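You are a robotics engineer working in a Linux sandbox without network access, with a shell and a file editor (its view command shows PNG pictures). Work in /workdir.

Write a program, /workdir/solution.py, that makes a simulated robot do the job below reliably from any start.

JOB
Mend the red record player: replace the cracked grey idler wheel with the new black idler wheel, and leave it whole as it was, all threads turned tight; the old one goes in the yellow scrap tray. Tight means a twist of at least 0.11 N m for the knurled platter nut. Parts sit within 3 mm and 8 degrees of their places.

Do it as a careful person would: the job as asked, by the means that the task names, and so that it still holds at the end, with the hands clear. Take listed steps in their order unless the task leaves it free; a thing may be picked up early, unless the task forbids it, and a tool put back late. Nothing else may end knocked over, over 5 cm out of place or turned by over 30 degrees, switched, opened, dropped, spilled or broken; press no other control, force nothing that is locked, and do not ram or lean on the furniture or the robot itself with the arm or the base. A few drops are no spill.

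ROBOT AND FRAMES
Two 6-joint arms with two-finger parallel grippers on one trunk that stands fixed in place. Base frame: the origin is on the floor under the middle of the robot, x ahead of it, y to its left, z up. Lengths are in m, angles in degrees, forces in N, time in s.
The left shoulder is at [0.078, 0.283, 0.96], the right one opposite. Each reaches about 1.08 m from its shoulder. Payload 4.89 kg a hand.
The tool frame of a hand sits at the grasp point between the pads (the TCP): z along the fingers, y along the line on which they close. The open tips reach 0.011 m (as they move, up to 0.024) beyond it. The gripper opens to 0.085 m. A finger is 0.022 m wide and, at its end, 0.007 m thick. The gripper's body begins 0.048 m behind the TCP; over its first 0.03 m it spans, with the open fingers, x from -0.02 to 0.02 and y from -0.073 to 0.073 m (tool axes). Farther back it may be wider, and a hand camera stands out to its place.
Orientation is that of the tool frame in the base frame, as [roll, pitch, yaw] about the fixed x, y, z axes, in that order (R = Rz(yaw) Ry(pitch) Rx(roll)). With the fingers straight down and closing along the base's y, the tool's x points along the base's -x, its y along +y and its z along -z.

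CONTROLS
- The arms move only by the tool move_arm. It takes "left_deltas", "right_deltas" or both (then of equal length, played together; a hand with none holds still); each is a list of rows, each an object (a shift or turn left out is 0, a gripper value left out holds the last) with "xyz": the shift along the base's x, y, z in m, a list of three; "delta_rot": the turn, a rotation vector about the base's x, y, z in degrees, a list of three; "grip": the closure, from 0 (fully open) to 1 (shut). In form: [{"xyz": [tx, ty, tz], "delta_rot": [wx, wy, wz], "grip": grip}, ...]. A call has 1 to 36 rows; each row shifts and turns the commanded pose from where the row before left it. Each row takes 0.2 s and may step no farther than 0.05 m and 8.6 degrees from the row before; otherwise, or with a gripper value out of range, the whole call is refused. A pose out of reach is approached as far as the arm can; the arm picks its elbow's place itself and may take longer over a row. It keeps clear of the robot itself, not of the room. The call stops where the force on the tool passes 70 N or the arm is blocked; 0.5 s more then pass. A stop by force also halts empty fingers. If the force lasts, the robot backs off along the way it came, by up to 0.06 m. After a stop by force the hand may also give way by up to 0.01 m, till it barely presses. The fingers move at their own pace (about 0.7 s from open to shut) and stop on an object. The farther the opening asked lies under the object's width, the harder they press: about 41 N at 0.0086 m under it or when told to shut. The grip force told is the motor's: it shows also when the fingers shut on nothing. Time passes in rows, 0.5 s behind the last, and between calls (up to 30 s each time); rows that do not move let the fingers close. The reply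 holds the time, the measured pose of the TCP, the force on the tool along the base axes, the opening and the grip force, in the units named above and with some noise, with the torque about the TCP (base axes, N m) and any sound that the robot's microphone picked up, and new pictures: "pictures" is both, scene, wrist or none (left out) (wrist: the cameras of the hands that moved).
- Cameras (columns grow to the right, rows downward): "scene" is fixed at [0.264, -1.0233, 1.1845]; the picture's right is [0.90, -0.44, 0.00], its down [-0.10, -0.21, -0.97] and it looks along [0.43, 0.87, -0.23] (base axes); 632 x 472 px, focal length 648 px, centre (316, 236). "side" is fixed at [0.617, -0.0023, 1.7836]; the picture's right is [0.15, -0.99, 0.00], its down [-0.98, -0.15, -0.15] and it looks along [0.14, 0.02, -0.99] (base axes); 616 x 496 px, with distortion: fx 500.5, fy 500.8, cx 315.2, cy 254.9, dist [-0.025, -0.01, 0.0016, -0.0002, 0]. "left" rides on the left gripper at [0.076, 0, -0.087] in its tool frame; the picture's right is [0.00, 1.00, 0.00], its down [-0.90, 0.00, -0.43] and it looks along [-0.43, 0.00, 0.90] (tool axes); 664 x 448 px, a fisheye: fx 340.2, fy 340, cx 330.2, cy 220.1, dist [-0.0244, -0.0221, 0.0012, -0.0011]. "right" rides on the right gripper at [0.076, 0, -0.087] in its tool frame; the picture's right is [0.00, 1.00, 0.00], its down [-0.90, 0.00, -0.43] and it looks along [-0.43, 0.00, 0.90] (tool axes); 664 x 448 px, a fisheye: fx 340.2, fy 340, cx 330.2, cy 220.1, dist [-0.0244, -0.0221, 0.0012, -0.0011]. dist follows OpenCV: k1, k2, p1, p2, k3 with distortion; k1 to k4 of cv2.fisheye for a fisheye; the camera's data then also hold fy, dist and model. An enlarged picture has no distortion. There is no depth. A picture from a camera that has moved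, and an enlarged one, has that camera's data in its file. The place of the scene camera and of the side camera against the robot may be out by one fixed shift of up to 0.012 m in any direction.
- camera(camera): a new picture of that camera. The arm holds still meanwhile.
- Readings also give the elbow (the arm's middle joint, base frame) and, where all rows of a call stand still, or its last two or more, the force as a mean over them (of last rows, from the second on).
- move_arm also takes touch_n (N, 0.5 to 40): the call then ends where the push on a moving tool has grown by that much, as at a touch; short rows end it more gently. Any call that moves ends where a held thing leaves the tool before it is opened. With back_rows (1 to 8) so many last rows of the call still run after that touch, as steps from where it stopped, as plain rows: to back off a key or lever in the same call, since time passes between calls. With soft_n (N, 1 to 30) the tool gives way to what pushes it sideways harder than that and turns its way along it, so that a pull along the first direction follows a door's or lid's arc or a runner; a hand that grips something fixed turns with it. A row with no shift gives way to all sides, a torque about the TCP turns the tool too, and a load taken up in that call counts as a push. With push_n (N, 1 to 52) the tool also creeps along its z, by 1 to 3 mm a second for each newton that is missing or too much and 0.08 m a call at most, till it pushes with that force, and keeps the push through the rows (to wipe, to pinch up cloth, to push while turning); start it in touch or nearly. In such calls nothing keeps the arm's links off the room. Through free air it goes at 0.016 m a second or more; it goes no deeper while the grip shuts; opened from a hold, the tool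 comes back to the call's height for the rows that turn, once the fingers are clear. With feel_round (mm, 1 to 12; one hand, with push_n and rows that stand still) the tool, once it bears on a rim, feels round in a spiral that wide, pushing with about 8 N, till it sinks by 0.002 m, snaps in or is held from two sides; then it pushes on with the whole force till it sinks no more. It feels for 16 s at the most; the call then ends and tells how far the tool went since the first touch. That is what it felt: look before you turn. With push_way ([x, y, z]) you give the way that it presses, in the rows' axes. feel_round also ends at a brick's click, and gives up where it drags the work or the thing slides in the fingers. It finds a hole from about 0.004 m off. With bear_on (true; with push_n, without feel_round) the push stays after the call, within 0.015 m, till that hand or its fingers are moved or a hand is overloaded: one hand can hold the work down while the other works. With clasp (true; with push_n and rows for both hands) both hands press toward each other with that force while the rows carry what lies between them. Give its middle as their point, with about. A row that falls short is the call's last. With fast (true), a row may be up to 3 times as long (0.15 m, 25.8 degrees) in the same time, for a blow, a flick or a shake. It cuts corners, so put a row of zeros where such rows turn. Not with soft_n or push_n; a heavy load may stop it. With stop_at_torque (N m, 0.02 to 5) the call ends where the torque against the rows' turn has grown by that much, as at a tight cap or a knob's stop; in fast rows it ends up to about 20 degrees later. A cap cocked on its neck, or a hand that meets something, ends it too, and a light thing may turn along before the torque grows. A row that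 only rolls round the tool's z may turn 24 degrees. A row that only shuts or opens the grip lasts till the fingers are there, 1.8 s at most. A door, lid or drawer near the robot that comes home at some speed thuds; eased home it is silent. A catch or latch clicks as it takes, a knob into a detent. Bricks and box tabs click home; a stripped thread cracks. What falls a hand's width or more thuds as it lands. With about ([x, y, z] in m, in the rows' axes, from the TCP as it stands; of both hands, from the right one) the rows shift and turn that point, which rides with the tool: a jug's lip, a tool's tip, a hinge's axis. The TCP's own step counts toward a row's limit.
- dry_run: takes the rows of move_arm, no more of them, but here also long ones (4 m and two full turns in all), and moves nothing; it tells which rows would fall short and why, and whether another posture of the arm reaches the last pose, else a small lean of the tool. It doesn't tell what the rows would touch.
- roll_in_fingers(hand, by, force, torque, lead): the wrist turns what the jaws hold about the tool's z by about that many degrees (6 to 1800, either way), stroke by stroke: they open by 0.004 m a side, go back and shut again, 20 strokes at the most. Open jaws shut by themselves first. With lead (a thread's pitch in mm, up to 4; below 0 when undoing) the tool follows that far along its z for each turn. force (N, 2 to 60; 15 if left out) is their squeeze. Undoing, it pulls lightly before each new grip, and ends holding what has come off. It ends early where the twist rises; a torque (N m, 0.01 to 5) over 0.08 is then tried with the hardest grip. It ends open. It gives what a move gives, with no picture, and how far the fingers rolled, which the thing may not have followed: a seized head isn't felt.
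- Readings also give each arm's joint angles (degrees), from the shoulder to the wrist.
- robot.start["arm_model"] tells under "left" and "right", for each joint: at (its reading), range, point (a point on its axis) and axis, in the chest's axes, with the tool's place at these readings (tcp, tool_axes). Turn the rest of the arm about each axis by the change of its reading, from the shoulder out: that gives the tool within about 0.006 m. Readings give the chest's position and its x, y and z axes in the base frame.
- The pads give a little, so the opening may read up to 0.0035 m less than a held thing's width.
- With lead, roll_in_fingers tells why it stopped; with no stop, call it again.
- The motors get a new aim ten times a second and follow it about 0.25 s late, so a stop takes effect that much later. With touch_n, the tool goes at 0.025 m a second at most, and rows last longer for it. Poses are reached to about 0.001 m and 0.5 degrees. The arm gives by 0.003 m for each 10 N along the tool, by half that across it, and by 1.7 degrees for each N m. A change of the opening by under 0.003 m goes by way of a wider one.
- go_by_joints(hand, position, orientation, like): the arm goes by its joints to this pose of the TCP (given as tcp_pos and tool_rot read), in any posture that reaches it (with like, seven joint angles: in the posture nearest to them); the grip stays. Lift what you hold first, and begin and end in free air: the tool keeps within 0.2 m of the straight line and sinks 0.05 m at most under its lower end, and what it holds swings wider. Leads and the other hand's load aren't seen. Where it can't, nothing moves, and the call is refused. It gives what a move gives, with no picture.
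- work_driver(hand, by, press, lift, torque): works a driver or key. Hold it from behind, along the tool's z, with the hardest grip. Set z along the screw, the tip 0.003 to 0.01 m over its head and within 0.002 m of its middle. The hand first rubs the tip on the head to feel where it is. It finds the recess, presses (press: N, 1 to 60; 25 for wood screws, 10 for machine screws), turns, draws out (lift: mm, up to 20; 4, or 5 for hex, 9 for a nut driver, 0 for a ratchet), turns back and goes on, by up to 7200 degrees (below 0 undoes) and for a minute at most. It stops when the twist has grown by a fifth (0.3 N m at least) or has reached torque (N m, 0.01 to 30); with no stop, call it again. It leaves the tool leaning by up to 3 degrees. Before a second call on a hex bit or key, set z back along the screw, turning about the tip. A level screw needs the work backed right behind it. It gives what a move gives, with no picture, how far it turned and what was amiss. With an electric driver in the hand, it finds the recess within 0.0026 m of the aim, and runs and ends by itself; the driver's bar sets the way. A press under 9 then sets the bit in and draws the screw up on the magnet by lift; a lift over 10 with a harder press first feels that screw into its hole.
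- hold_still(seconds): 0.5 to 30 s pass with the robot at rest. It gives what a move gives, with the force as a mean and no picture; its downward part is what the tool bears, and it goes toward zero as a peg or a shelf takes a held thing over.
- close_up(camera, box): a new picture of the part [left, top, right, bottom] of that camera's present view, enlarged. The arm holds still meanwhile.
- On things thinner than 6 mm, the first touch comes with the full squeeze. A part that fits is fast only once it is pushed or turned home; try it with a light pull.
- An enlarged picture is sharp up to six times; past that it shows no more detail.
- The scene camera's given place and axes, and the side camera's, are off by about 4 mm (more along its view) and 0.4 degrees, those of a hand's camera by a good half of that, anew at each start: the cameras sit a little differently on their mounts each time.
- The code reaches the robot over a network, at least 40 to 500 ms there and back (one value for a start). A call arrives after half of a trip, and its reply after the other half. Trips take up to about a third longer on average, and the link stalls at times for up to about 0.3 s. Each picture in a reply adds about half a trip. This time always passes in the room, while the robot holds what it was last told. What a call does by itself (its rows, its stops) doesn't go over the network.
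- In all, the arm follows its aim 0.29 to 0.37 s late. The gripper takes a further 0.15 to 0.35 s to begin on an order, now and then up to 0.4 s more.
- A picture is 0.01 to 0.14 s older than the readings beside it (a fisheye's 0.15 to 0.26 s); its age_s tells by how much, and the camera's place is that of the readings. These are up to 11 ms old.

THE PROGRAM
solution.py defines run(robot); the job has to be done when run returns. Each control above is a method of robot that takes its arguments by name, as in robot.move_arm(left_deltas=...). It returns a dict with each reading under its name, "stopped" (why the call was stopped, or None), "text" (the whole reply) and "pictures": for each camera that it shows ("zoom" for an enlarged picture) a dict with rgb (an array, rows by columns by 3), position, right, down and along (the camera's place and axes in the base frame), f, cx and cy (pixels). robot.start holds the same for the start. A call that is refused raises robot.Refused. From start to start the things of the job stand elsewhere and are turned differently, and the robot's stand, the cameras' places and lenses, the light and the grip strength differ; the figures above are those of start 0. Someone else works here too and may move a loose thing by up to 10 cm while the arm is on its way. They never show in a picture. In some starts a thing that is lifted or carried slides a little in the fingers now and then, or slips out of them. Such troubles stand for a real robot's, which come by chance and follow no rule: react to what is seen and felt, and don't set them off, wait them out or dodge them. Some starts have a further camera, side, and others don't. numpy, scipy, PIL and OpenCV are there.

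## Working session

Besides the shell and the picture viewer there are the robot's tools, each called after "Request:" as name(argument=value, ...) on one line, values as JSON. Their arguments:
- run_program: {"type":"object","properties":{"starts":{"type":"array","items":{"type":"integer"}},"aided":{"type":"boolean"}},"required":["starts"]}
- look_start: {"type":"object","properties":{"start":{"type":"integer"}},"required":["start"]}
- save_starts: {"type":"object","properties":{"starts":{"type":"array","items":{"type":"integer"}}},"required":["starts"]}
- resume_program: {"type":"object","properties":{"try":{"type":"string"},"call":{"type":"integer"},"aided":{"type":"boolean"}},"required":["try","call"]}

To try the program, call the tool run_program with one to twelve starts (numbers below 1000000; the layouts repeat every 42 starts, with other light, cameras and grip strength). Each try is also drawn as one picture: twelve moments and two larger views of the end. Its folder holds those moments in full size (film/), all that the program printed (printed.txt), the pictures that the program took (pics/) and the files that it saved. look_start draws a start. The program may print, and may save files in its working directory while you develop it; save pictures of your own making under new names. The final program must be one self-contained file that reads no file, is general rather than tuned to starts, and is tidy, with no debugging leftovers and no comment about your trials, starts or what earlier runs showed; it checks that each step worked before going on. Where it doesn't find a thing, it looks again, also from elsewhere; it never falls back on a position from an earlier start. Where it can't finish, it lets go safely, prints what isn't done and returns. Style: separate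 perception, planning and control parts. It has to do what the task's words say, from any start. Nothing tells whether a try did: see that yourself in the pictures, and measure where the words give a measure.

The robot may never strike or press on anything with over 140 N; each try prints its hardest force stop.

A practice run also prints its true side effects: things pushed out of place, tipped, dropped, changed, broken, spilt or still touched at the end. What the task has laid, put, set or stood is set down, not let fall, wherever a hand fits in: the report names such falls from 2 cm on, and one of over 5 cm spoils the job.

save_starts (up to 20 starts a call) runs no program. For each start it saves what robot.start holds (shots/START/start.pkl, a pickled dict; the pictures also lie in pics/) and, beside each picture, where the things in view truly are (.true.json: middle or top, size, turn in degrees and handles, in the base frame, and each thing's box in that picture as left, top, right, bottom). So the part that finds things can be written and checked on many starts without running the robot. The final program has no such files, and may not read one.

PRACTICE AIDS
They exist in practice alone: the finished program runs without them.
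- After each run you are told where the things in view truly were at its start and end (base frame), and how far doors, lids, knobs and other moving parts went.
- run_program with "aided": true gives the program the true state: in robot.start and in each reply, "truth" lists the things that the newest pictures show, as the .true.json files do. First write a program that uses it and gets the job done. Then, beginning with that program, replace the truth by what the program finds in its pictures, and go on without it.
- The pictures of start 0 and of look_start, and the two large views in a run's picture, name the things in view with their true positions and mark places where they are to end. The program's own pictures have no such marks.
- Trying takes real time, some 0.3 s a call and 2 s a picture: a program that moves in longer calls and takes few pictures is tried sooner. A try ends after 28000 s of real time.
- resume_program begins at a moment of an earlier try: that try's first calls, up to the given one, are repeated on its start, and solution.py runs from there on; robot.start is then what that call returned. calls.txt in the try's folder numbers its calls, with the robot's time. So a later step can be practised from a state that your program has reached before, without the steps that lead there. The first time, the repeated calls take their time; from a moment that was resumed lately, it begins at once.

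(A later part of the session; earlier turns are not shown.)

```bash
cd /workdir && cat src/10_head.py src/20_things.py src/30_perception.py
```

```text
"""Replace the idler wheel of the red record player.

The left hand does the repair: nut off, platter off, cap off, worn wheel into the
scrap tray, new wheel on, then cap, platter and nut back. The right hand brings the
new wheel within its reach. The file has four parts: what is known about the things,
perception, planning and control; the job itself comes last.
"""
from collections import defaultdict
from dataclasses import dataclass, field, replace
from functools import cached_property, reduce
from itertools import chain, product

import cv2
import numpy as np
from scipy.optimize import least_squares
from scipy.spatial.transform import Rotation

UP = np.array([0.0, 0.0, 1.0])


def unit(v):
    return np.asarray(v, float) / np.linalg.norm(v)


def at_height(point, z):
    return np.array([point[0], point[1], z])


def heading(degrees):
    return np.array([np.cos(np.radians(degrees)), np.sin(np.radians(degrees)), 0.0])


def leaning(direction, degrees):
    """The vertical, tipped back so that fingers set against it point out along the direction."""
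    return UP * np.cos(np.radians(degrees)) - heading(direction) * np.sin(np.radians(degrees))


def bearing(v):
    return float(np.degrees(np.arctan2(v[1], v[0])))


def angle_between(a, b):
    return float(np.degrees(np.arccos(np.clip(unit(a) @ unit(b), -1.0, 1.0))))


def flat_distance(a, b):
    return float(np.hypot(a[0] - b[0], a[1] - b[1]))


def across(axis):
    """Two unit vectors square to the axis and to each other."""
    u = unit(np.cross([0.0, 1.0, 0.0] if abs(axis[1]) < 0.9 else [1.0, 0.0, 0.0], axis))
    return u, np.cross(axis, u)


# =============================================================================
# The things: sizes in metres, heights above the bench
# =============================================================================

@dataclass(frozen=True)
class Ring:
    """A circular edge of a part. side tells which half of it a camera sees well."""
    radius: float
    depth: float = 0.0
    side: str = 'all'


@dataclass(frozen=True)
class Part:
    name: str
    radius: float
    height: float
    width: float    # between the pads
    bite: float     # how far below its top the fingertips go
    seat: float     # height of its top when it is mounted
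    entry: float    # how far above its seat it meets the pin or spindle
    rings: tuple
    weight: float = 0.0
    underside: tuple = ()   # its rings when it lies upside down; the first shows only then
    on_rim: bool = False

    @cached_property
    def edgewise(self):
        """The part as the fingers meet it when it stands on its rim."""
        return replace(self, height=2 * self.radius, width=self.height, bite=min(1.5 * self.radius, 0.016), on_rim=True)


NUT = Part('platter nut', 0.013, 0.013, 0.0255, 0.0100, 0.105, 0.008,
           (Ring(0.01263), Ring(0.0045)), underside=(Ring(0.00775), Ring(0.0053), Ring(0.01263, 0.003)))
PLATTER = Part('platter', 0.085, 0.037, 0.0376, 0.0115, 0.091, 0.045,
               (Ring(0.0188), Ring(0.0045)), weight=3.7)
CAP = Part('idler cap', 0.008, 0.010, 0.016, 0.0078, 0.072, 0.007,
           (Ring(0.00795, 0.00135), Ring(0.0070, 0.0, 'near'), Ring(0.00795, 0.0100, 'near')),
           underside=(Ring(0.0033, 0.0016), Ring(0.00795), Ring(0.00795, 0.00865, 'near')))
OLD_WHEEL = Part('grey idler wheel', 0.022, 0.009, 0.044, 0.0080, 0.061, 0.017,
                 (Ring(0.0160), Ring(0.0045), Ring(0.0219, 0.0003, 'far')))
NEW_WHEEL = replace(OLD_WHEEL, name='black idler wheel', rings=(Ring(0.01573), *OLD_WHEEL.rings[1:]))

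PLATTER_MAT = Ring(0.0825, 0.0137)
RIM_WIDTH = 0.0096  # much the same for nut, cap and wheels
THREAD_PITCH = 0.00125
NOMINAL_BENCH_HEIGHT = 0.73
BOARD_HEIGHT = 0.009
TRAY_HALF, TRAY_HEIGHT, TRAY_FLOOR = np.array([0.065, 0.055]), 0.028, 0.004

# The player, in axes along its edges that start at the spindle.
DECK_HEIGHT = 0.046
DECK_CENTRE, DECK_HALF = np.array([0.0325, 0.0]), np.array([0.1285, 0.100])
IDLER_PIN = np.array([0.042, -0.042])
PLAYER_BLOCKS = (  # centre, half sizes, rounding, top
    ((0.032, 0.0), (0.135, 0.108), 0.0, DECK_HEIGHT),   # case
    ((0.126, 0.005), (0.016, 0.082), 0.0, 0.100),       # tone arm
    ((0.098, -0.082), (0.0, 0.0), 0.012, 0.058),        # speed knob
    ((0.047, -0.0165), (0.0, 0.0), 0.003, 0.063),       # motor shaft
    ((0.042, -0.042), (0.0, 0.0), 0.003, 0.068),        # idler pin
    ((0.0, 0.0), (0.0, 0.0), 0.009, 0.056),             # spindle collar
    ((0.0, 0.0), (0.0, 0.0), 0.004, 0.100),             # spindle
)


@dataclass
class Pose:
    """Where a round part is: the middle of its top and the normal there; on its rim, also the way it faces."""
    top: np.ndarray
    axis: np.ndarray = field(default_factory=UP.copy)
    upside_down: bool = False
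    facing: float = 0.0

    @property
    def tilt(self):
        return angle_between(self.axis, UP)

    def shifted(self, by):
        return Pose(self.top + by, self.axis)


@dataclass
class Frame:
    """A pose of the tool."""
    position: np.ndarray
    rotation: Rotation

    def shifted(self, by):
        return Frame(self.position + by, self.rotation)

    def to_base(self, pose):
        return Pose(self.position + self.rotation.apply(pose.top), self.rotation.apply(pose.axis))

    def to_tool(self, pose):
        back = self.rotation.inv()
        return Pose(back.apply(pose.top - self.position), back.apply(pose.axis))


@dataclass
class Layout:
    """Axes on the bench: those of the player or of the tray."""
    origin: np.ndarray
    yaw: float

    def point(self, local, z=0.0):
        local = np.asarray(local, float)
        flat = local[..., :1] * heading(self.yaw) + local[..., 1:] * heading(self.yaw + 90)
        return at_height(self.origin, z) + flat

    def local(self, points):
        offset = np.asarray(points)[..., :2] - self.origin[:2]
        return offset @ np.array([heading(self.yaw)[:2], heading(self.yaw + 90)[:2]]).T


# =============================================================================
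# Perception
# =============================================================================

MIN_SUPPORT = 0.68
MIN_RIM_MATCH = 0.57


class View:
    """A picture with its camera. trim corrects the camera's place and axes, in its own axes."""

    def __init__(self, picture, trim=np.zeros(6)):
        self.picture = picture
        self.rgb = np.ascontiguousarray(picture['rgb'])
        told = Rotation.from_matrix(np.array([picture[k] for k in ('right', 'down', 'along')], float).T)
        self.position = np.array(picture['position'], float) + told.apply(trim[:3])
        self.axes = (told * Rotation.from_rotvec(trim[3:])).as_matrix()
        self.focal = np.array([picture['f'], picture.get('fy', picture['f'])], float)
        self.centre = np.array([picture['cx'], picture['cy']], float)
        self.fisheye = picture['dist'] if picture.get('model') == 'fisheye' else None

    def project_local(self, local):
        xy, z = local[..., :2], local[..., 2:]
        if self.fisheye is None:
            flat, ahead = xy / np.maximum(z, 1e-6), z > 0
        else:
            r = np.linalg.norm(xy, axis=-1, keepdims=True) + 1e-12
            angle = np.arctan2(r, z)
            flat = xy / r * angle * np.polyval([*self.fisheye[::-1], 1.0], angle ** 2)
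            ahead = angle < 0.97
        return np.where(ahead, flat * self.focal + self.centre, -1e4)

    def project(self, points):
        return self.project_local((np.asarray(points, float) - self.position) @ self.axes)

    def shows(self, points):
        pixels = self.project(points)
        return np.all((pixels >= 1) & (pixels <= np.array(self.rgb.shape[1::-1]) - 2), axis=-1)

    def sample(self, points):
        """The colours at a two-dimensional array of points; black outside the picture."""
        pixels = self.project(points).astype(np.float32)
        return cv2.remap(self.rgb.astype(np.float32), pixels[..., 0], pixels[..., 1], cv2.INTER_LINEAR)

    def behind(self, point, z):
        """Where the line of sight to a point passes a height."""
        return self.position + (point - self.position) * (z - self.position[2]) / (point[2] - self.position[2])

    def pixel_size(self, point):
        return float(np.linalg.norm(point - self.position) / self.focal[0])


def plane_grid(centre, axis, half, step):
    u, v = across(axis)
    ticks = np.arange(-round(half / step), round(half / step) + 1) * step
    return centre + ticks[None, :, None] * u + ticks[:, None, None] * v


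def ring_directions(view, pose, ring, count):
    """Outward directions along the stretch of a ring that the camera sees."""
    u, v = across(pose.axis)
    angles = np.linspace(0, 2 * np.pi, count, endpoint=False)[:, None]
    out = np.cos(angles) * u + np.sin(angles) * v
    to_camera = view.position - pose.top
    facing = out @ unit(to_camera - (to_camera @ pose.axis) * pose.axis + 1e-9 * u)
    return out[{'all': facing > -2, 'near': facing > 0.3, 'far': facing < 0.1}[ring.side]]


def edge_field(view, grid, step):
    """The picture's edges on a grid of points: cosine and sine of twice their angle, zero where there are none."""
    blur = max(1.0, 0.7 * view.pixel_size(grid[len(grid) // 2, len(grid) // 2]) / step)
    image = cv2.GaussianBlur(np.sqrt(view.sample(grid) + 4.0), (0, 0), blur)
    gx, gy = (cv2.Sobel(image, cv2.CV_32F, *order) / 8 for order in ((1, 0), (0, 1)))
    inside = cv2.erode(view.shows(grid).astype(np.uint8), np.ones((7, 7), np.uint8))
    scale = inside / ((gx * gx + gy * gy).sum(2) + (0.25 / blur) ** 2)
    return (gx * gx - gy * gy).sum(2) * scale, (2 * gx * gy).sum(2) * scale


def outline_match(edges, points, normals):
    """How well an outline, given in grid steps, lies along the edges when it is centred on each cell."""
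    size = int(np.ceil(np.abs(points).max())) + 1
    cells = tuple(np.round(points[:, ::-1]).astype(int).T + size)
    total = 0.0
    for layer, wanted in zip(edges, (normals[:, 0] ** 2 - normals[:, 1] ** 2, 2 * normals[:, 0] * normals[:, 1])):
        kernel = np.zeros((2 * size + 1,) * 2, np.float32)
        np.add.at(kernel, cells, wanted)
        total = total + cv2.filter2D(layer.astype(np.float32), -1, kernel, borderType=cv2.BORDER_CONSTANT)
    return total


def ring_map(view, rings, pose, half, step):
    """How well the rings match the picture's edges, for each place around a pose."""
    grid = plane_grid(pose.top, pose.axis, half + max(r.radius for r in rings) + 2 * step, step)
    basis = np.array(across(pose.axis)).T
    edges = {depth: edge_field(view, grid - depth * pose.axis, step) for depth in {ring.depth for ring in rings}}
    total = weight = 0.0
    for ring in rings:
        out = ring_directions(view, pose, ring, 720) @ basis
        total = total + np.sqrt(ring.radius) * outline_match(edges[ring.depth], out * ring.radius / step, out)
        weight += np.sqrt(ring.radius) * len(out)
    keep = round(half / step)
    window = (slice(len(grid) // 2 - keep, len(grid) // 2 + keep + 1),) * 2
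    return total[window] / weight, grid[window]


def ring_peaks(view, rings, pose, half, step, count=1, allowed=None):
    """The best matches around a pose, as (score, pose); allowed tells which points may be taken."""
    score, grid = ring_map(view, rings, pose, half, step)
    if allowed:
        score[~allowed(grid)] = -1
    peaks = []
    for _ in range(count):
        cell = np.unravel_index(np.argmax(score), score.shape)
        peaks.append((float(score[cell]), Pose(grid[cell], pose.axis)))
        score[np.linalg.norm(grid - grid[cell], axis=-1) < rings[0].radius] = -1
    return peaks


def ring_edges(view, pose, ring, span):
    """The edge next to a ring, all round: rays in the camera's axes, offsets and contrasts."""
    out = ring_directions(view, pose, ring, 96)
    offsets = np.linspace(-span, span, 41)
    points = pose.top - ring.depth * pose.axis + out[:, None] * (ring.radius + offsets)[None, :, None]
    spacing = offsets[1] - offsets[0]
    blur = max(0.00012, view.pixel_size(pose.top))
    image = cv2.GaussianBlur(view.sample(points) ** 0.8, (0, 1), blur / spacing, borderType=cv2.BORDER_REPLICATE)
    slope = np.linalg.norm(np.gradient(image, axis=1), axis=2) * blur / spacing
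    crest = slope >= cv2.dilate(slope, np.ones((1, 3), np.uint8))
    best = np.argmax(crest * slope / (slope + 0.7) * np.exp(-0.7 * (offsets / span) ** 2), axis=1)
    rows = np.arange(len(out))
    edge = points[rows, best]
    shown = view.shows(edge)
    rays = (edge - view.position) @ view.axes
    return rays[shown], offsets[best][shown], slope[rows, best][shown]


def ring_support(view, rings, pose):
    """The share of the rings along which an edge is seen where the pose puts it."""
    slack = max(0.0003, 1.2 * view.pixel_size(pose.top))
    found = expected = 0.0
    for ring in rings:
        _, offsets, contrast = ring_edges(view, pose, ring, 4 * slack)
        found += np.sqrt(ring.radius) * np.sum((np.abs(offsets) <= slack) & (contrast > 0.8))
        expected += np.sqrt(ring.radius) * len(ring_directions(view, pose, ring, 96))
    return found / expected


def edge_misfits(view, pose, ring, rays, span):
    """Softened distances of edge points from a ring, scaled so that a ring counts as one reading."""
    centre = pose.top - ring.depth * pose.axis
    rays = rays @ view.axes.T
    hits = view.position + rays * ((centre - view.position) @ pose.axis / (rays @ pose.axis))[:, None]
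    soft = max(span / 4, view.pixel_size(centre))
    misses = (np.linalg.norm(hits - centre, axis=1) - ring.radius) / soft
    return np.sign(misses) * np.sqrt(np.log1p(misses ** 2)) * soft / max(0.0003, 2 * view.pixel_size(centre))


def fit_pose(pictures, trim, rings, start, rise=0.0, tilt=0.0, calibrate=False):
    """Fit a part's pose to its edges in the pictures; gives the pose, its support and the trim.

    rise (m) and tilt (degrees) are how far the start may be off along and against its
    axis. With calibrate, the camera's trim is fitted as well.
    """
    u, v = across(start.axis)
    spread = np.array([0.005, 0.005, rise, *[np.radians(tilt)] * 2, *[0.0025] * 3, *[0.004] * 3])
    spread[5:] *= calibrate
    free = spread > 0

    def unpack(x):
        p = np.zeros(len(spread))
        p[free] = x * spread[free]
        pose = Pose(start.top + p[0] * u + p[1] * v + p[2] * start.axis, unit(start.axis + p[3] * u + p[4] * v))
        return pose, trim + p[5:]

    x = np.zeros(free.sum())
    fixed_views = [View(picture, trim) for picture in pictures]

    def views_with(new_trim):
        return [View(picture, new_trim) for picture in pictures] if calibrate else fixed_views

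    for span in (0.002, 0.0012, 0.0008, 0.0008):
        pose, new_trim = unpack(x)
        edges = []
        for index, view in enumerate(views_with(new_trim)):
            for ring in rings:
                rays, _, contrast = ring_edges(view, pose, ring, max(span, 2.5 * view.pixel_size(pose.top)))
                edges.append((index, ring, rays[contrast > 0.8]))

        def misfits(y):
            pose, new_trim = unpack(y)
            views = views_with(new_trim)
            return np.concatenate([y, *(edge_misfits(views[i], pose, ring, rays, span) for i, ring, rays in edges)])

        x = least_squares(misfits, x, diff_step=1e-4, max_nfev=25).x
    pose, new_trim = unpack(x)
    return pose, min(ring_support(view, rings, pose) for view in views_with(new_trim)), new_trim


def calibrate_camera(pictures, trim, part, start, rise, tilt):
    """Fit a part's pose and the camera's trim to pictures taken with the hand turned several ways."""
    sighted = [ring_peaks(View(picture, trim), part.rings, start, 0.012, 0.0004)[0][1] for picture in pictures]
    rays = [View(picture, trim).axes.T @ (pose.top - View(picture, trim).position)
            for picture, pose in zip(pictures, sighted)]

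    def misses(x):
        top = start.top + [x[0], x[1], 0.0]
        views = [View(picture, trim + np.append(x[2:], np.zeros(3))) for picture in pictures]
        return np.concatenate([0.1 * x[2:], *(np.cross(unit(view.axes @ ray), top - view.position)
                                             for view, ray in zip(views, rays))])

    x = least_squares(misses, np.zeros(5), x_scale=0.001).x
    return fit_pose(pictures, trim + np.append(x[2:], np.zeros(3)), part.rings,
                    start.shifted([x[0], x[1], 0.0]), rise, tilt, calibrate=True)


def band_colour(view, pose, inner, outer, depth=0.0):
    out = ring_directions(view, pose, Ring(outer), 48)
    points = pose.top - depth * pose.axis + out[:, None] * np.linspace(inner, outer, 4)[None, :, None]
    return np.median(view.sample(points).reshape(-1, 3), axis=0) + 1.0


def has_colours_of(part, view, pose):
    if part is PLATTER:
        mat = band_colour(view, pose, 0.024, 0.030, PLATTER_MAT.depth)
        return mat[1] < 1.12 * mat[0] and mat.max() < 1.6 * mat.min()
    if part is CAP:
        face, ground = band_colour(view, pose, 0.005, 0.0065), band_colour(view, pose, 0.012, 0.016)
        return face.max() < 1.4 * face.min() and face.min() > 0.8 * ground.min()
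    face = band_colour(view, pose, 0.006, 0.011)
    brass = face[2] < 0.7 * face[0] or face[0] > 200
    if part is NUT:
        return brass
    tyre = band_colour(view, pose, 0.0172, 0.0205)
    if part is NEW_WHEEL:
        return brass and tyre[:2].sum() < 0.75 * face[:2].sum()
    return tyre[1:].sum() > 0.95 * face[1:].sum() and face[2] < 0.95 * face[0] and tyre[1] < 1.15 * tyre[0]


def either_way_up(view, part, fit):
    """The pose that fit gives for a part's rings, or for those of its underside if that is what shows."""
    pose = part.underside and fit(part.underside)
    if pose and ring_support(view, part.underside[:1], pose) > MIN_SUPPORT:
        return replace(pose, upside_down=True)
    return fit(part.rings)


def follow_part(picture, trim, part, expected, half, rise, tilt):
    """The pose of a part that is near where it is expected in an enlarged picture, or None."""
    view = View(picture, trim)

    def fit(rings):
        _, start = ring_peaks(view, rings, expected, half, 0.0003)[0]
        pose, support, _ = fit_pose([picture], trim, rings, start, rise, tilt)
        return pose if support > MIN_SUPPORT else None

    return either_way_up(view, part, fit)


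def best_fit(picture, trim, rings, guesses):
    """The pose at which rings fit best, starting from guesses that may be tilted wrongly, or None."""
    view = View(picture, trim)
    starts = [ring_peaks(view, rings, guess, 0.010, 0.0005)[0][1] for guess in guesses]
    pose, support, _ = max((fit_pose([picture], trim, rings, start, 0.004, 8.0) for start in starts),
                           key=lambda fit: fit[1] - 0.002 * angle_between(fit[0].axis, guesses[0].axis))
    return pose if support > MIN_SUPPORT else None


def recognise_part(picture, trim, part, guess):
    """The pose of a part, flat or tilted, if the enlarged picture shows that part and no other; else None."""
    view = View(picture, trim)
    guesses = [guess, *(Pose(guess.top, leaning(direction, 18)) for direction in range(0, 360, 60))]
    pose = either_way_up(view, part, lambda rings: best_fit(picture, trim, rings, guesses))
    return pose if pose and has_colours_of(part, view, pose) else None


def find_held_part(picture, trim, part, expected, closing):
    """The pose of a part between the pads, where it can slide, and turn about the closing line; or None."""
    turns = [Rotation.from_rotvec(tilt * closing, degrees=True) for tilt in (0, -12, 12, -24, 24)]
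    pose = best_fit(picture, trim, part.rings, [Pose(expected.top, turn.apply(expected.axis)) for turn in turns])
    return Pose(pose.top, expected.axis) if pose and angle_between(pose.axis, expected.axis) < 3 else pose


def rim_outline(view, part, middle, facing):
    """Evenly spaced points and normals of the outline of a part on its rim, seen at the height of its middle."""
    angles = np.linspace(0, 2 * np.pi, 48, endpoint=False)[:, None]
    circle = part.radius * (np.cos(angles) * heading(facing + 90) + np.sin(angles) * UP)
    rays = middle - view.position + np.vstack([circle + end * RIM_WIDTH / 2 * heading(facing) for end in (-1, 1)])
    seen = (view.position - middle + rays * (middle[2] - view.position[2]) / rays[:, 2:]) @ np.array(across(UP)).T
    corners = cv2.convexHull(seen.astype(np.float32))[:, 0]
    corners = np.vstack([corners, corners[:1]])
    lengths = np.append(0.0, np.cumsum(np.linalg.norm(np.diff(corners, axis=0), axis=1)))
    points = np.stack([np.interp(np.linspace(0, lengths[-1], 201), lengths, c) for c in corners.T], axis=1)
    sides = np.diff(points, axis=0)
    return points[:-1] + sides / 2, sides[:, ::-1] * [1, -1] / np.linalg.norm(sides, axis=1, keepdims=True)


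def find_on_rim(view, part, expected):
    """The pose of a part that stands on its rim near where it is expected in an enlarged picture, or None."""
    step, middle = part.radius / 25, expected.top - part.radius * UP
    grid = plane_grid(middle, UP, 2 * part.radius + 0.012, step)
    edges = edge_field(view, grid, step)
    matches = []
    for facing in range(0, 180, 4):
        points, normals = rim_outline(view, part, middle, facing)
        score = outline_match(edges, points / step, normals) / len(points)
        top = grid[np.unravel_index(np.argmax(score), score.shape)] + part.radius * UP
        matches.append((score.max(), Pose(top, facing=facing)))
    score, pose = max(matches, key=lambda match: match[0])
    rim = band_colour(view, pose, 0.001, 0.003)
    has_its_colour = rim[2] < 0.7 * rim[0] if part.name == NUT.name else rim.max() < 1.35 * rim.min()
    return pose if score > MIN_RIM_MATCH and has_its_colour else None


def spot_candidates(view, part, heights, may_hold):
    """Places in a wide picture where a part may lie with its top at one of these heights, best first."""
    rings = (PLATTER_MAT, part.rings[0]) if part is PLATTER else part.rings
    found = []
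    for z in heights:
        ahead = view.behind(view.position + view.axes[:, 2], z)
        half = min(0.32, 1.1 * (view.position[2] - z))
        step = 0.0015 if part is PLATTER else 0.001
        peaks = ring_peaks(view, rings, Pose(ahead), half, step, 12, lambda points: may_hold(part, points))
        found += [(score, pose) for score, pose in peaks if score > 0.2 and has_colours_of(part, view, pose)]
    kept = []
    for _, pose in sorted(found, key=lambda peak: -peak[0]):
        if all(np.linalg.norm(view.project(pose.top) - view.project(other.top)) > 8 for other in kept):
            kept.append(pose)
    return kept


def deck_contrast(view, spindles, yaw, level, reach=0.0045):
    """For each place of the spindle: how well the outline of the pale deck, set against its dark case, fits."""
    along = np.linspace(-0.95, 0.95, 40)
    outline = np.concatenate([np.stack([along, np.full(40, s)], 1)[:, ::order] for s in (-1, 1) for order in (1, -1)])
    outward = np.where(np.abs(outline) == 1, outline, 0.0)
    edge, axes = DECK_CENTRE + outline * DECK_HALF, Layout(np.zeros(3), yaw)
    places = np.reshape(spindles, (-1, 1, 3)) * [1, 1, 0]
    inner, outer = (view.sample(places + axes.point(edge + gap * outward, level + DECK_HEIGHT)) + 10.0
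                    for gap in (-reach, reach))
    pale = inner[..., 1] < 1.15 * inner[..., 0]
    return (np.clip(np.log(inner[..., 1] / outer[..., 1]), 0.0, 0.6) * pale).mean(1)


def find_player_yaw(view, spindle, level):
    return float(max(range(-180, 180), key=lambda yaw: deck_contrast(view, spindle, yaw, level)[0]))


def find_player_again(view, last, level):
    """The player's place and turn, from the outline of its deck, if that is near where it was; else None."""
    spindles = plane_grid(last.origin, UP, 0.12, 0.006).reshape(-1, 3)
    yaws = last.yaw + np.arange(-60, 61, 3)
    scores = np.array([deck_contrast(view, spindles, yaw, level) for yaw in yaws])
    turn, place = np.unravel_index(np.argmax(scores), scores.shape)
    found = Layout(spindles[place], yaws[turn])
    for step in (0.001, 0.0005, 0.0002):
        spindles = plane_grid(found.origin, UP, 4 * step, step).reshape(-1, 3)
        yaws = found.yaw + np.arange(-4, 5) * 500 * step
        scores = np.array([deck_contrast(view, spindles, yaw, level, 0.001 + step) for yaw in yaws])
        turn, place = np.unravel_index(np.argmax(scores), scores.shape)
        found = Layout(spindles[place], yaws[turn])
    return found, scores.max()


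def find_tray(view, level):
    """The tray's middle and turn, from its yellow outline, or None."""
    step, z = 0.002, level + TRAY_HEIGHT / 2
    grid = plane_grid(at_height(view.position + [0.1, 0.0, 0.0], z), UP, 0.4, step)
    red, green, blue = np.moveaxis(view.sample(grid) + 1.0, -1, 0)
    yellow = ((np.minimum(red, green) - blue) / np.maximum(red, green) > 0.42) & (green > 0.62 * red)
    yellow = cv2.morphologyEx(yellow.astype(np.uint8), cv2.MORPH_CLOSE, np.ones((3, 3), np.uint8))
    for contour in sorted(cv2.findContours(yellow, cv2.RETR_EXTERNAL, cv2.CHAIN_APPROX_SIMPLE)[0],
                          key=lambda c: -cv2.contourArea(cv2.convexHull(c)))[:3]:
        corners = cv2.boxPoints(cv2.minAreaRect(contour)) * step @ np.array(across(UP)) + grid[0, 0]
        centre = corners.mean(0)
        parallax = (centre - view.position) / (view.position[2] - z) * TRAY_HEIGHT * [1, 1, 0]
        sides = [corners[1] - corners[0], corners[2] - corners[1]]
        sizes = [np.linalg.norm(side) - abs(parallax @ unit(side + 1e-9)) for side in sides]
        if np.all(np.abs(np.sort(sizes)[::-1] - 2 * TRAY_HALF) < 0.014):
            return Layout(centre, bearing(sides[int(np.argmax(sizes))]))
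    return None


def bare_bench(view, points):
    """Which points of a grid on the bench are seen to be its bare green mat."""
    red, green, _ = np.moveaxis(cv2.blur(view.rgb, (3, 3)).astype(np.float32) + 3.0, -1, 0)
    greenness = np.log(green / red)[green > 30]
    if np.sum(greenness > 0.1) < 500:
        return np.zeros(points.shape[:2], bool)
    limit = np.median(greenness[greenness > 0.1]) * 0.45
    red, green, _ = np.moveaxis(view.sample(points) + 3.0, -1, 0)
    return (np.log(green / red) > limit) & (green > 30)
```

```bash
cd /workdir && cat src/40_planning.py src/50_control.py
```

```text
# =============================================================================
# Planning
# =============================================================================

ARM_BASE = {'left': np.array([0.06, 0.42, 0.96]), 'right': np.array([0.06, -0.42, 0.96])}
ARM_OFFSET = {'left': 0.134, 'right': -0.134}
ARM_STRETCH, WRIST_LINK, WRIST_TO_TCP, WRIST_ROLL = 0.8126, 0.100, 0.242, 165.0
FULL_OPENING, FINGER_HALF_WIDTH, FINGER_ROOM = 0.085, 0.011, 0.014
FINGERS_DOWN = Rotation.from_euler('xyz', [180, 0, 180], degrees=True)
CAMERA_PLACE = np.array([0.076, 0.0, -0.087])
WRIST_POINTS = np.array([0.05 * heading(around) - behind * UP for around in range(0, 360, 45)
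                         for behind in (0.10, 0.15, 0.20)])
CLEAR_SIGHT = unit([-0.2, 0.0, 1.0])
HOVER = 0.035
GRID_STEP = 0.004
WALL_MARGIN = np.array([0.10, -0.055])


def swing(axis):
    """The shortest turn that takes the vertical to this axis."""
    return Rotation.from_rotvec(np.cross(UP, axis) / np.sinc(angle_between(UP, axis) / 180))


def tool_rotation(yaw, axis=UP):
    """Fingers pointing against the axis; at a yaw of 0 they close along the base's y."""
    return swing(axis) * Rotation.from_euler('z', yaw, degrees=True) * FINGERS_DOWN


def yaw_and_axis(rotation):
    axis = -rotation.apply(UP)
    return bearing((swing(axis).inv() * rotation).apply([-1.0, 0.0, 0.0])), axis


def frames_between(start, goal, shares):
    """Poses on the way between two; the yaw never passes the back, where the wrist has its stop."""
    (yaw0, axis0), (yaw1, axis1) = yaw_and_axis(start.rotation), yaw_and_axis(goal.rotation)
    return [Frame(start.position + share * (goal.position - start.position),
                  tool_rotation(yaw0 + share * (yaw1 - yaw0), unit(axis0 + share * (axis1 - axis0))))
            for share in shares]


def backed_off(frame, distance=HOVER):
    return frame.shifted(-distance * frame.rotation.apply(UP))


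def outward(side, point):
    return bearing(point - ARM_BASE[side])


def reaches(bench, side, frame, spare=0.0):
    """Whether an arm gets to a pose of the tool, with some stretch to spare and clear of the wall."""
    yaw, axis = yaw_and_axis(frame.rotation)
    wrist = frame.position + WRIST_TO_TCP * axis - ARM_BASE[side]
    radial = np.sqrt(max(wrist[:2] @ wrist[:2] - ARM_OFFSET[side] ** 2, 0.01))
    plane = bearing(wrist) + np.degrees(np.arctan2(ARM_OFFSET[side], radial))
    forearm_end = radial * heading(plane) + wrist[2] * UP - WRIST_LINK * unit(np.cross(heading(plane + 90), axis))
    return (np.linalg.norm(forearm_end) <= ARM_STRETCH - spare and abs(yaw - plane) <= WRIST_ROLL
            and not any(bench.is_near_wall(ARM_BASE[side] + joint, spare) for joint in (wrist, forearm_end)))


def tip_reach(gap):
    """How far the fingertips stand beyond the TCP at an opening."""
    return float(np.sqrt(0.0575 ** 2 - (gap / 2 - 0.0055) ** 2)) - 0.033


def fingertip_points(gap):
    return np.array([(x * FINGER_HALF_WIDTH, side * (gap / 2 + y), tip_reach(gap))
                     for x in (-1, -0.5, 0, 0.5, 1) for y in (0.0, 0.007) for side in (-1, 1)])


def hand_points(gap):
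    """The low corners of fingers, knuckles, palm and camera, in the tool's axes."""
    sections = ((0.014, gap / 2 + 0.020, tip_reach(gap) - 0.036), (0.020, gap / 2 + 0.031, -0.048))
    upper = [(i * x, side * y, z) for x, y, z in sections for i in (-1, 0, 1) for side in (-1, 1)]
    camera = [(0.092, y, -0.079) for y in (-0.018, 0.0, 0.018)]
    return np.vstack([fingertip_points(gap), upper, camera])


def underside_points(part, pose):
    u, v = across(pose.axis)
    ticks = np.linspace(-1, 1, 9)
    return np.array([pose.top - part.height * pose.axis + part.radius * (a * u + b * v)
                     for a in ticks for b in ticks if np.hypot(a, b) < 1.05])


def top_above_support(part, axis):
    """How high the middle of a part's top is over the surface that its lowest edge rests on."""
    return part.height * axis[2] + part.radius * np.hypot(axis[0], axis[1])


def planned_hold(part, lean=0.0):
    """A part's pose in the tool's axes when it is taken with the fingers leaning so far."""
    turn = Rotation.from_euler('y', lean, degrees=True)
    inset = np.interp(lean, (0, 20), (FINGER_HALF_WIDTH, 0.005))
    low_corner = np.array([FINGER_HALF_WIDTH, 0.0, tip_reach(part.width)])
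    return Pose(low_corner - turn.apply([inset, 0.0, part.bite]), turn.apply(-UP))


def frame_for(hold, pose, yaw):
    """The pose of the tool that brings a held part to a pose."""
    rotation = tool_rotation(yaw, pose.axis) * swing(-hold.axis).inv()
    return Frame(pose.top - rotation.apply(hold.top), rotation)


class Bench:
    """What is known about the bench and the things on it."""

    def __init__(self):
        self.level = NOMINAL_BENCH_HEIGHT
        self.grid = plane_grid(np.array([0.85, 0.1, self.level]), UP, 0.7, GRID_STEP)
        self.bare = np.zeros(self.grid.shape[:2], bool)
        self.outline = np.zeros_like(self.bare)
        self.corner = np.full(2, np.inf)
        self.player = self.pin = self.tray = self.platter_spot = None
        self.places = {}
        self.last_seen = {}
        self.false_alarms = defaultdict(list)

    @property
    def work_yaw(self):
        """The hand's yaw at which the fingers pass between the idler wheel and its neighbours."""
        return self.player.yaw % 180 - 90

    def add_bare(self, seen):
        """Take in more bare bench, and with it the bench's outline and its front left corner."""
        self.bare |= seen
        solid = cv2.morphologyEx(self.bare.astype(np.uint8), cv2.MORPH_OPEN, np.ones((5, 5), np.uint8))
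        if solid.any():
            self.outline = cv2.fillConvexPoly(0 * solid, cv2.convexHull(cv2.findNonZero(solid)), 1) > 0
            points = self.grid[solid > 0][:, :2]
            self.corner = points[np.argmax(points[:, 1] - 2 * points[:, 0])]

    def is_near_wall(self, point, spare):
        """A wall stands past the bench's left end, a little way back from its front edge."""
        return bool(np.all(point[:2] > self.corner + WALL_MARGIN - spare))

    def seat(self, part):
        pin = self.player.point(IDLER_PIN) if self.pin is None else self.pin
        return Pose(at_height(self.player.origin if part in (NUT, PLATTER) else pin, self.level + part.seat))

    def is_on_seat(self, part, pose):
        seat = self.seat(part)
        return flat_distance(pose.top, seat.top) < 0.005 and pose.top[2] > seat.top[2] - 0.004

    def is_in_tray(self, point):
        return bool(np.all(np.abs(self.tray.local(point)) < TRAY_HALF))

    def forget(self, part, where):
        self.places.pop(part, None)
        self.last_seen[part] = where

    def doubt(self, part):
        """Unless a part is on its seat, look for it elsewhere before trusting its place again."""
        pose = self.places[part]
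        if not self.is_on_seat(part, pose):
            self.false_alarms[part].append(pose.top)
            self.forget(part, self.last_seen.get(part, pose.top))

    def cells(self, points):
        index = np.clip(np.round((points - self.grid[0, 0]) / GRID_STEP).astype(int), 0, len(self.grid) - 1)
        return index[..., 1], index[..., 0]

    def is_bare(self, points):
        return self.bare[self.cells(points)]

    def distances(self, point):
        return np.linalg.norm(self.grid[..., :2] - point[:2], axis=-1)

    def has_misled(self, part, points):
        gaps = [np.linalg.norm(points[..., :2] - alarm[:2], axis=-1) for alarm in self.false_alarms[part]]
        return np.any(np.less(gaps, 0.012), axis=0)

    def may_hold(self, part, points):
        """Where a part's top can be: over the bench, within reach, not in mid air, nor where a look misled."""
        allowed = self.outline & (np.minimum(*map(self.distances, ARM_BASE.values())) < 1.07)
        raised = points[..., 2] > self.level + part.height + BOARD_HEIGHT
        unsupported = self.is_bare(points) & (self.surface(points, part.radius) <= self.level)
        return allowed[self.cells(points)] & ~(raised & unsupported) & ~self.has_misled(part, points)

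    def rule_out(self, point, radius):
        self.bare &= self.distances(point) > radius

    def surface(self, points, margin=0.0, without=None):
        """The height of the highest known thing within the margin of each point."""
        def within(offsets, half, rounding):
            return np.linalg.norm(np.maximum(np.abs(offsets) - half, 0.0), axis=-1) <= rounding + margin

        shapes = []
        if self.player:
            local = self.player.local(points)
            shapes += [(within(local - centre, half, rounding), self.level + top)
                       for centre, half, rounding, top in PLAYER_BLOCKS]
        if self.tray:
            local = self.tray.local(points)
            walls = np.any(np.abs(local) > TRAY_HALF - TRAY_FLOOR - margin, axis=-1)
            shapes.append((within(local, TRAY_HALF, 0.0), self.level + np.where(walls, TRAY_HEIGHT, TRAY_FLOOR)))
        for part, pose in self.places.items():
            if part is not without:
                offsets = points[..., :2] - pose.top[:2]
                shoulder = PLATTER_MAT.depth if part is PLATTER else 0.0
                shapes += [(within(offsets, 0.0, part.width / 2), pose.top[2]),
                           (within(offsets, 0.0, part.radius), pose.top[2] - shoulder)]
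        return reduce(np.maximum, (inside * top for inside, top in shapes), np.full(points.shape[:-1], self.level))

    def clearance(self, frame, tool_points, margin, without=None):
        points = frame.position + frame.rotation.apply(tool_points)
        return float(np.min(points[:, 2] - self.surface(points, margin, without)))

    def free_spots(self, part, radius, near):
        """Places for a part with bare bench for this radius around, nearest first."""
        free = self.bare & (self.surface(self.grid, without=part) <= self.level)
        if self.platter_spot is not None and part is not PLATTER:
            free &= self.distances(self.platter_spot) > PLATTER.radius
        room = cv2.distanceTransform(free.astype(np.uint8), cv2.DIST_L2, 5) * GRID_STEP
        spots = self.grid[::3, ::3][room[::3, ::3] >= radius]
        return spots[np.argsort(np.linalg.norm(spots[:, :2] - near[:2], axis=1))]

    def is_open_ground(self, point, radius):
        """Whether a point is on the empty deck, or on bench that was mostly seen bare for this radius around."""
        if abs(self.surface(point) - point[2]) > 0.001:
            return False
        return point[2] > self.level + 0.001 or self.bare[self.distances(point) < radius].mean() > 0.45

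    def resting(self, part, seen, view):
        """A seen pose, moved along the line of sight onto the surface that it lies on."""
        pose = seen if seen.tilt > 5 else replace(seen, axis=UP)
        lift = top_above_support(part, pose.axis)
        supports = [self.level, self.level + BOARD_HEIGHT, self.seat(part).top[2] - lift,
                    *self.surface(underside_points(part, pose), without=part)]
        z = min(supports, key=lambda support: abs(support + lift - pose.top[2])) + lift
        return pose if pose.top[2] > z + 0.005 else replace(pose, top=view.behind(pose.top, z))


def plan_route(bench, start, goal, tool_points):
    """Waypoints that lead up, over and down, no higher than the things on the way ask for."""
    frames = frames_between(start, goal, np.linspace(0, 1, 40))
    floor = bench.level + BOARD_HEIGHT
    height = 0.010 + max(max(frame.position[2] - bench.clearance(frame, tool_points, 0.015),
                             floor - frame.rotation.apply(tool_points)[:, 2].min()) for frame in frames)
    rise, fall = (height - frame.position[2] for frame in (start, goal))
    return [*([start.shifted(rise * UP)] if rise > 0.002 else []),
            *([goal.shifted(fall * UP)] if fall > 0.002 else []), goal]


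def plan_view(bench, side, target, distance):
    """A pose of the tool from which its camera sees the target clear of the fingers, or None."""
    yaw = outward(side, target)
    for farther, lean in product((0.0, 0.04, 0.08, 0.12), range(0, 45, 5)):
        rotation = tool_rotation(yaw, leaning(yaw, lean))
        frame = Frame(target - rotation.apply(CAMERA_PLACE + (distance + farther) * CLEAR_SIGHT), rotation)
        if reaches(bench, side, frame, 0.01):
            return frame
    return None


def ways_to_take(part, pose, best_yaw):
    """The hand's yaws and shifts along its x with which the pads meet a part, each with its cost."""
    if part.on_rim:
        return [(pose.facing + side + turn, shift, 0.5 * abs(turn) + 1000 * abs(shift)) for side in (-90, 90)
                for turn in range(-20, 21, 10) for shift in (0.0, -0.005, 0.005, -0.009, 0.009)]
    return [(best_yaw + turn, 0.0, 0.1 * abs(turn)) for turn in range(-120, 121, 10)]


def plan_grasp(bench, side, part, pose, leans, best_yaw):
    """The most upright pose of the tool that takes a part without meeting anything else, or None."""
    gap = part.width + FINGER_ROOM
    points = np.vstack([hand_points(gap), hand_points(part.width)])
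    on_bench = pose.tilt < 5 and pose.top[2] < bench.level + part.height + 0.004
    options = []
    for lean, (yaw, shift, cost) in product(leans, ways_to_take(part, pose, best_yaw)):
        frame = frame_for(planned_hold(part, lean), pose.shifted(shift * heading(yaw)), yaw)
        if not (reaches(bench, side, frame) and reaches(bench, side, backed_off(frame))):
            continue
        overlap = max(0.0, -bench.clearance(frame, points, 0.003, without=part))
        tips = frame.position + frame.rotation.apply(fingertip_points(gap))
        clutter = 1 - bench.is_bare(tips).mean() if on_bench else 0.0
        slant = angle_between(yaw_and_axis(frame.rotation)[1], UP)
        if overlap < 0.004 and slant < 50:
            options.append((cost + 0.5 * slant + 0.5 * lean + 10000 * overlap + 120 * clutter, frame))
    return min(options, key=lambda option: option[0])[1] if options else None


def plan_parking(bench, side, part, hold, near):
    """A pose of the tool that stands a held part on free bench where the left hand can take it, or None."""
    points = hand_points(part.width + FINGER_ROOM)
    spare = 0.02 if side == 'left' else 0.005

    def standing(side, hold, spot):
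        yaw = bench.work_yaw if side == 'left' else outward(side, spot)
        frame = frame_for(hold, Pose(at_height(spot, bench.level + part.height)), yaw)
        frame = frame.shifted(max(0.0, bench.level - frame.to_base(Pose(points)).top[:, 2].min()) * UP)
        works = (reaches(bench, side, frame, spare) and reaches(bench, side, frame.shifted(0.08 * UP), spare)
                 and bench.clearance(frame, points, 0.010, without=part) > -0.001)
        return frame if works else None

    for spot in chain(*(bench.free_spots(part, max(part.radius, 0.022) + room, near) for room in (0.022, 0.008))):
        frame = standing('left', planned_hold(part), spot) and standing(side, hold, spot)
        if frame:
            return frame
    return None


def plan_turning(bench, part, near):
    """A free spot where the left hand can turn a part over, and the poses of the tool that do it; or None.

    The fingers take the part leaning one way and leave it on its rim, leaning the other way.
    They swing back on either side of it, take it again and leave it on its other face.
    """
    points = np.vstack([hand_points(part.width + FINGER_ROOM), hand_points(part.width), WRIST_POINTS])
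    taking, swung, leaving = (planned_hold(part, lean).axis for lean in (35, -10, -55))
    flat, on_rim = part.height / 2, part.radius
    # Let go a little above the bench, a small part can sit deep enough between the pads.
    over_rim, over_face = max(on_rim, 0.0105), flat + 0.005

    def middle(before, after):
        """Where the part's middle is held so that the fingertips just clear the bench at both its heights."""
        tips = fingertip_points(part.width)
        return ((tips @ taking).min() + before - 0.0004) * taking + ((tips @ leaving).min() + after - 0.0004) * leaving

    first, second = middle(flat, over_rim), middle(on_rim, over_face)
    stages = ((flat, first, taking), (over_rim, first, leaving), (on_rim, (first + second) / 2, swung),
              (on_rim, second, taking), (over_face, second, leaving))

    def works(frame):
        low = np.array([p for p in frame.position + frame.rotation.apply(points) if p[2] < bench.level + 0.05])
        return (reaches(bench, 'left', frame, 0.03) and bench.clearance(frame, points, 0.025) > -0.001
                and bench.is_bare(low).mean() > 0.95)

    for spot, turn in product(bench.free_spots(part, 0.05, near), (125, 90, -90)):
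        spot, yaw = at_height(spot, bench.level), outward('left', spot) + turn
        frames = [frame_for(Pose(held, up), Pose(spot + height * UP), yaw) for height, held, up in stages]
        if all(map(works, frames)):
            return Pose(spot + part.height * UP, facing=yaw), frames
    return None


def plan_fetch(bench, side, part, pose):
    """A grasp, leaning if need be, with which a hand can also set the part down for the left one, or None."""
    leans = [0, 10, 20, 30, 38]
    while leans and plan_parking(bench, side, part, planned_hold(part, leans[0]), pose.top) is None:
        leans.pop(0)
    return plan_grasp(bench, side, part, pose, leans, outward(side, pose.top))


def plan_scrapping(bench, side, part, hold):
    """A pose of the tool that lays a held part on the tray's floor, as flat and central as it can, or None."""
    points = hand_points(part.width + FINGER_ROOM)
    out = outward(side, bench.tray.origin)
    options = [(slant, (x, y), turn) for slant in range(0, 31, 6) for turn in range(-60, 61, 15)
               for x in (-0.022, -0.011, 0.0, 0.011, 0.022) for y in (-0.014, 0.0, 0.014)]
    for slant, offset, turn in sorted(options, key=lambda o: o[0] + 600 * np.hypot(*o[1]) + 0.03 * abs(o[2])):
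        axis = leaning(out, slant)
        top = bench.tray.point(offset, bench.level + TRAY_FLOOR + top_above_support(part, axis))
        frame = frame_for(hold, Pose(top, axis), out + turn)
        if (reaches(bench, side, frame, 0.003) and reaches(bench, side, frame.shifted(0.08 * UP), 0.003)
                and bench.clearance(frame, points, 0.007) > -0.003):
            return frame
    return None


def plan_search(bench, near):
    """Points on the bench to look at, beginning where a thing was last seen."""
    points = [np.array([x, y, bench.level]) for x in (0.72, 0.95) for y in np.arange(-0.4, 0.7, 0.2)]
    return [at_height(near, bench.level), *sorted(points, key=lambda point: flat_distance(point, near))]


# =============================================================================
# Control
# =============================================================================

MAX_ROWS = 36
STILL = {}


class Trouble(Exception):
    """A step did not work out; another attempt may."""


class Blocked(Trouble):
    """The hand or its load has met something where there should be nothing."""


def row(shift=(0.0, 0.0, 0.0), turn=(0.0, 0.0, 0.0)):
    return {'xyz': [float(v) for v in shift], 'delta_rot': [float(v) for v in turn]}


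def grip_row(gap):
    return {'grip': float(np.clip(1 - gap / FULL_OPENING, 0.0, 1.0))}


def roll_rows(degrees, step):
    count = int(np.ceil(abs(degrees) / step))
    return [{'delta_rot': [0.0, 0.0, degrees / count]}] * count


def leg_rows(start, goal, step):
    """Rows from one pose to another that speed up and slow down gently."""
    def rows_at(speeds):
        frames = [start, *frames_between(start, goal, np.cumsum(speeds) / np.sum(speeds))]
        return [row(b.position - a.position, (b.rotation * a.rotation.inv()).as_rotvec(degrees=True))
                for a, b in zip(frames, frames[1:])]

    turn = 10 * max(np.linalg.norm(r['delta_rot']) for r in rows_at(np.ones(10)))
    count = int(max(np.linalg.norm(goal.position - start.position) / step, turn / 7.8)) + 1
    return rows_at([0.25, 0.65, *[1.0] * (count - 1), 0.65, 0.25] if count > 1 else [0.5, 0.5])


class Arm:
    """One arm with its hand and camera. hold is the pose of the held part in the tool's axes."""

    def __init__(self, robot, side):
        self.robot, self.side, self.reading = robot, side, robot.start
        self.aim = self.first_frame = self.frame
        self.first_view = View(robot.start['pictures'][side])
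        self.trim = np.zeros(6)
        self.part = self.hold = None
        self.sounds = []

    def read(self, name):
        return self.reading[f'{self.side}_{name}']

    @property
    def frame(self):
        return Frame(np.array(self.read('tcp_pos')), Rotation.from_euler('xyz', self.read('tool_rot'), degrees=True))

    @property
    def gap(self):
        return self.read('finger_gap')

    @property
    def held_pose(self):
        return self.frame.to_base(self.hold)

    def heard(self, sound):
        return any(sound in line for line in self.sounds)

    def send(self, rows, **options):
        """Run rows and keep track of the commanded pose; tells whether the call was stopped."""
        self.reading = self.robot.move_arm(**{f'{self.side}_deltas': rows}, **options)
        self.sounds += [line for line in self.reading['text'].splitlines() if line.startswith('heard')]
        position, rotation = self.aim.position, self.aim.rotation
        for step in rows:
            position = position + step.get('xyz', 0.0)
            rotation = Rotation.from_rotvec(step.get('delta_rot', np.zeros(3)), degrees=True) * rotation
        miss, twist = self.frame.position - position, (self.frame.rotation * rotation.inv()).as_rotvec()
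        share = 0.3 if np.linalg.norm(miss) < 0.004 and np.linalg.norm(twist) < 0.03 else 1.0
        if self.reading['stopped'] and 'touch_n' in options:
            way = unit(rows[0]['xyz'])
            miss, twist, share = (miss @ way) * way, 0.0 * twist, 1.0
        elif self.reading['stopped'] or 'push_n' in options:
            share = 1.0
        self.aim = Frame(position + share * miss, Rotation.from_rotvec(share * twist) * rotation)
        if self.part and self.gap < self.part.width - 0.006:
            raise Trouble(f'the {self.part.name} slipped out of the fingers')
        return bool(self.reading['stopped'])

    def move(self, *waypoints, gap=None, pause=0):
        """Go through poses in free air; with a gap the fingers are set on the way."""
        step = 0.035 if self.part else 0.048
        rows = [r for start, goal in zip((self.aim, *waypoints), waypoints) for r in leg_rows(start, goal, step)]
        rows += [STILL] * pause
        if gap is not None and abs(gap - self.gap) > 0.003:
            rows[0] = {**rows[0], **grip_row(gap)}
        for first in range(0, len(rows), MAX_ROWS):
            if self.send(rows[first:first + MAX_ROWS]):
                raise Blocked(f'the {self.side} arm was stopped on its way')
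        if np.linalg.norm(self.frame.position - waypoints[-1].position) > 0.004:
            if np.linalg.norm(self.read('contact_force')) > 10.0:
                raise Blocked(f'the {self.side} hand met something on its way')
            self.send(leg_rows(self.aim, waypoints[-1], step) + [STILL] * pause)
        if np.linalg.norm(self.frame.position - waypoints[-1].position) > 0.008:
            raise Trouble(f'the {self.side} arm fell short of its goal')

    def settle(self, goal):
        """Go to a pose and correct what is left of the error sideways."""
        for _ in range(4):
            self.move(goal)
            if flat_distance(self.frame.position, goal.position) < 0.0008:
                return

    def touch(self, shift, force, step=0.0015):
        """Move slowly until the push has grown by the force; tells whether it has."""
        count = int(np.clip(np.ceil(np.linalg.norm(shift) / step), 1, MAX_ROWS))
        return self.send([row(shift / count)] * count, touch_n=force)

    def grasp(self, part, pose):
        """Shut the fingers on a part that lies between them at this pose; tells whether they hold it."""
        self.send([grip_row(0.0), STILL])
        if abs(self.gap - part.width) > 0.003:
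            self.send([grip_row(max(self.gap, part.width) + FINGER_ROOM)])
            return False
        hold = self.frame.to_tool(pose)
        self.sounds.clear()
        self.part, self.hold = part, Pose(hold.top * [1, 0, 1], unit(hold.axis * [1, 0, 1]))
        return True

    def release(self, room=FINGER_ROOM):
        gap = self.gap + room
        self.part = self.hold = None
        self.send([grip_row(gap)])

    def picture(self):
        return self.robot.camera(camera=self.side)['pictures'][self.side]

    def close_up(self, point, radius):
        """An enlarged picture of what lies within the radius of a point."""
        point = self.first_frame.to_base(self.frame.to_tool(Pose(point))).top
        size = np.array(self.first_view.rgb.shape[1::-1])
        half = min(max(radius / self.first_view.pixel_size(point), 30.0), size[1] / 2 - 1)
        centre = np.clip(self.first_view.project(point), half, size - 1 - half)
        box = [int(v) for v in (*(centre - half), *(centre + half))]
        return self.robot.close_up(camera=self.side, box=box)['pictures']['zoom']
```

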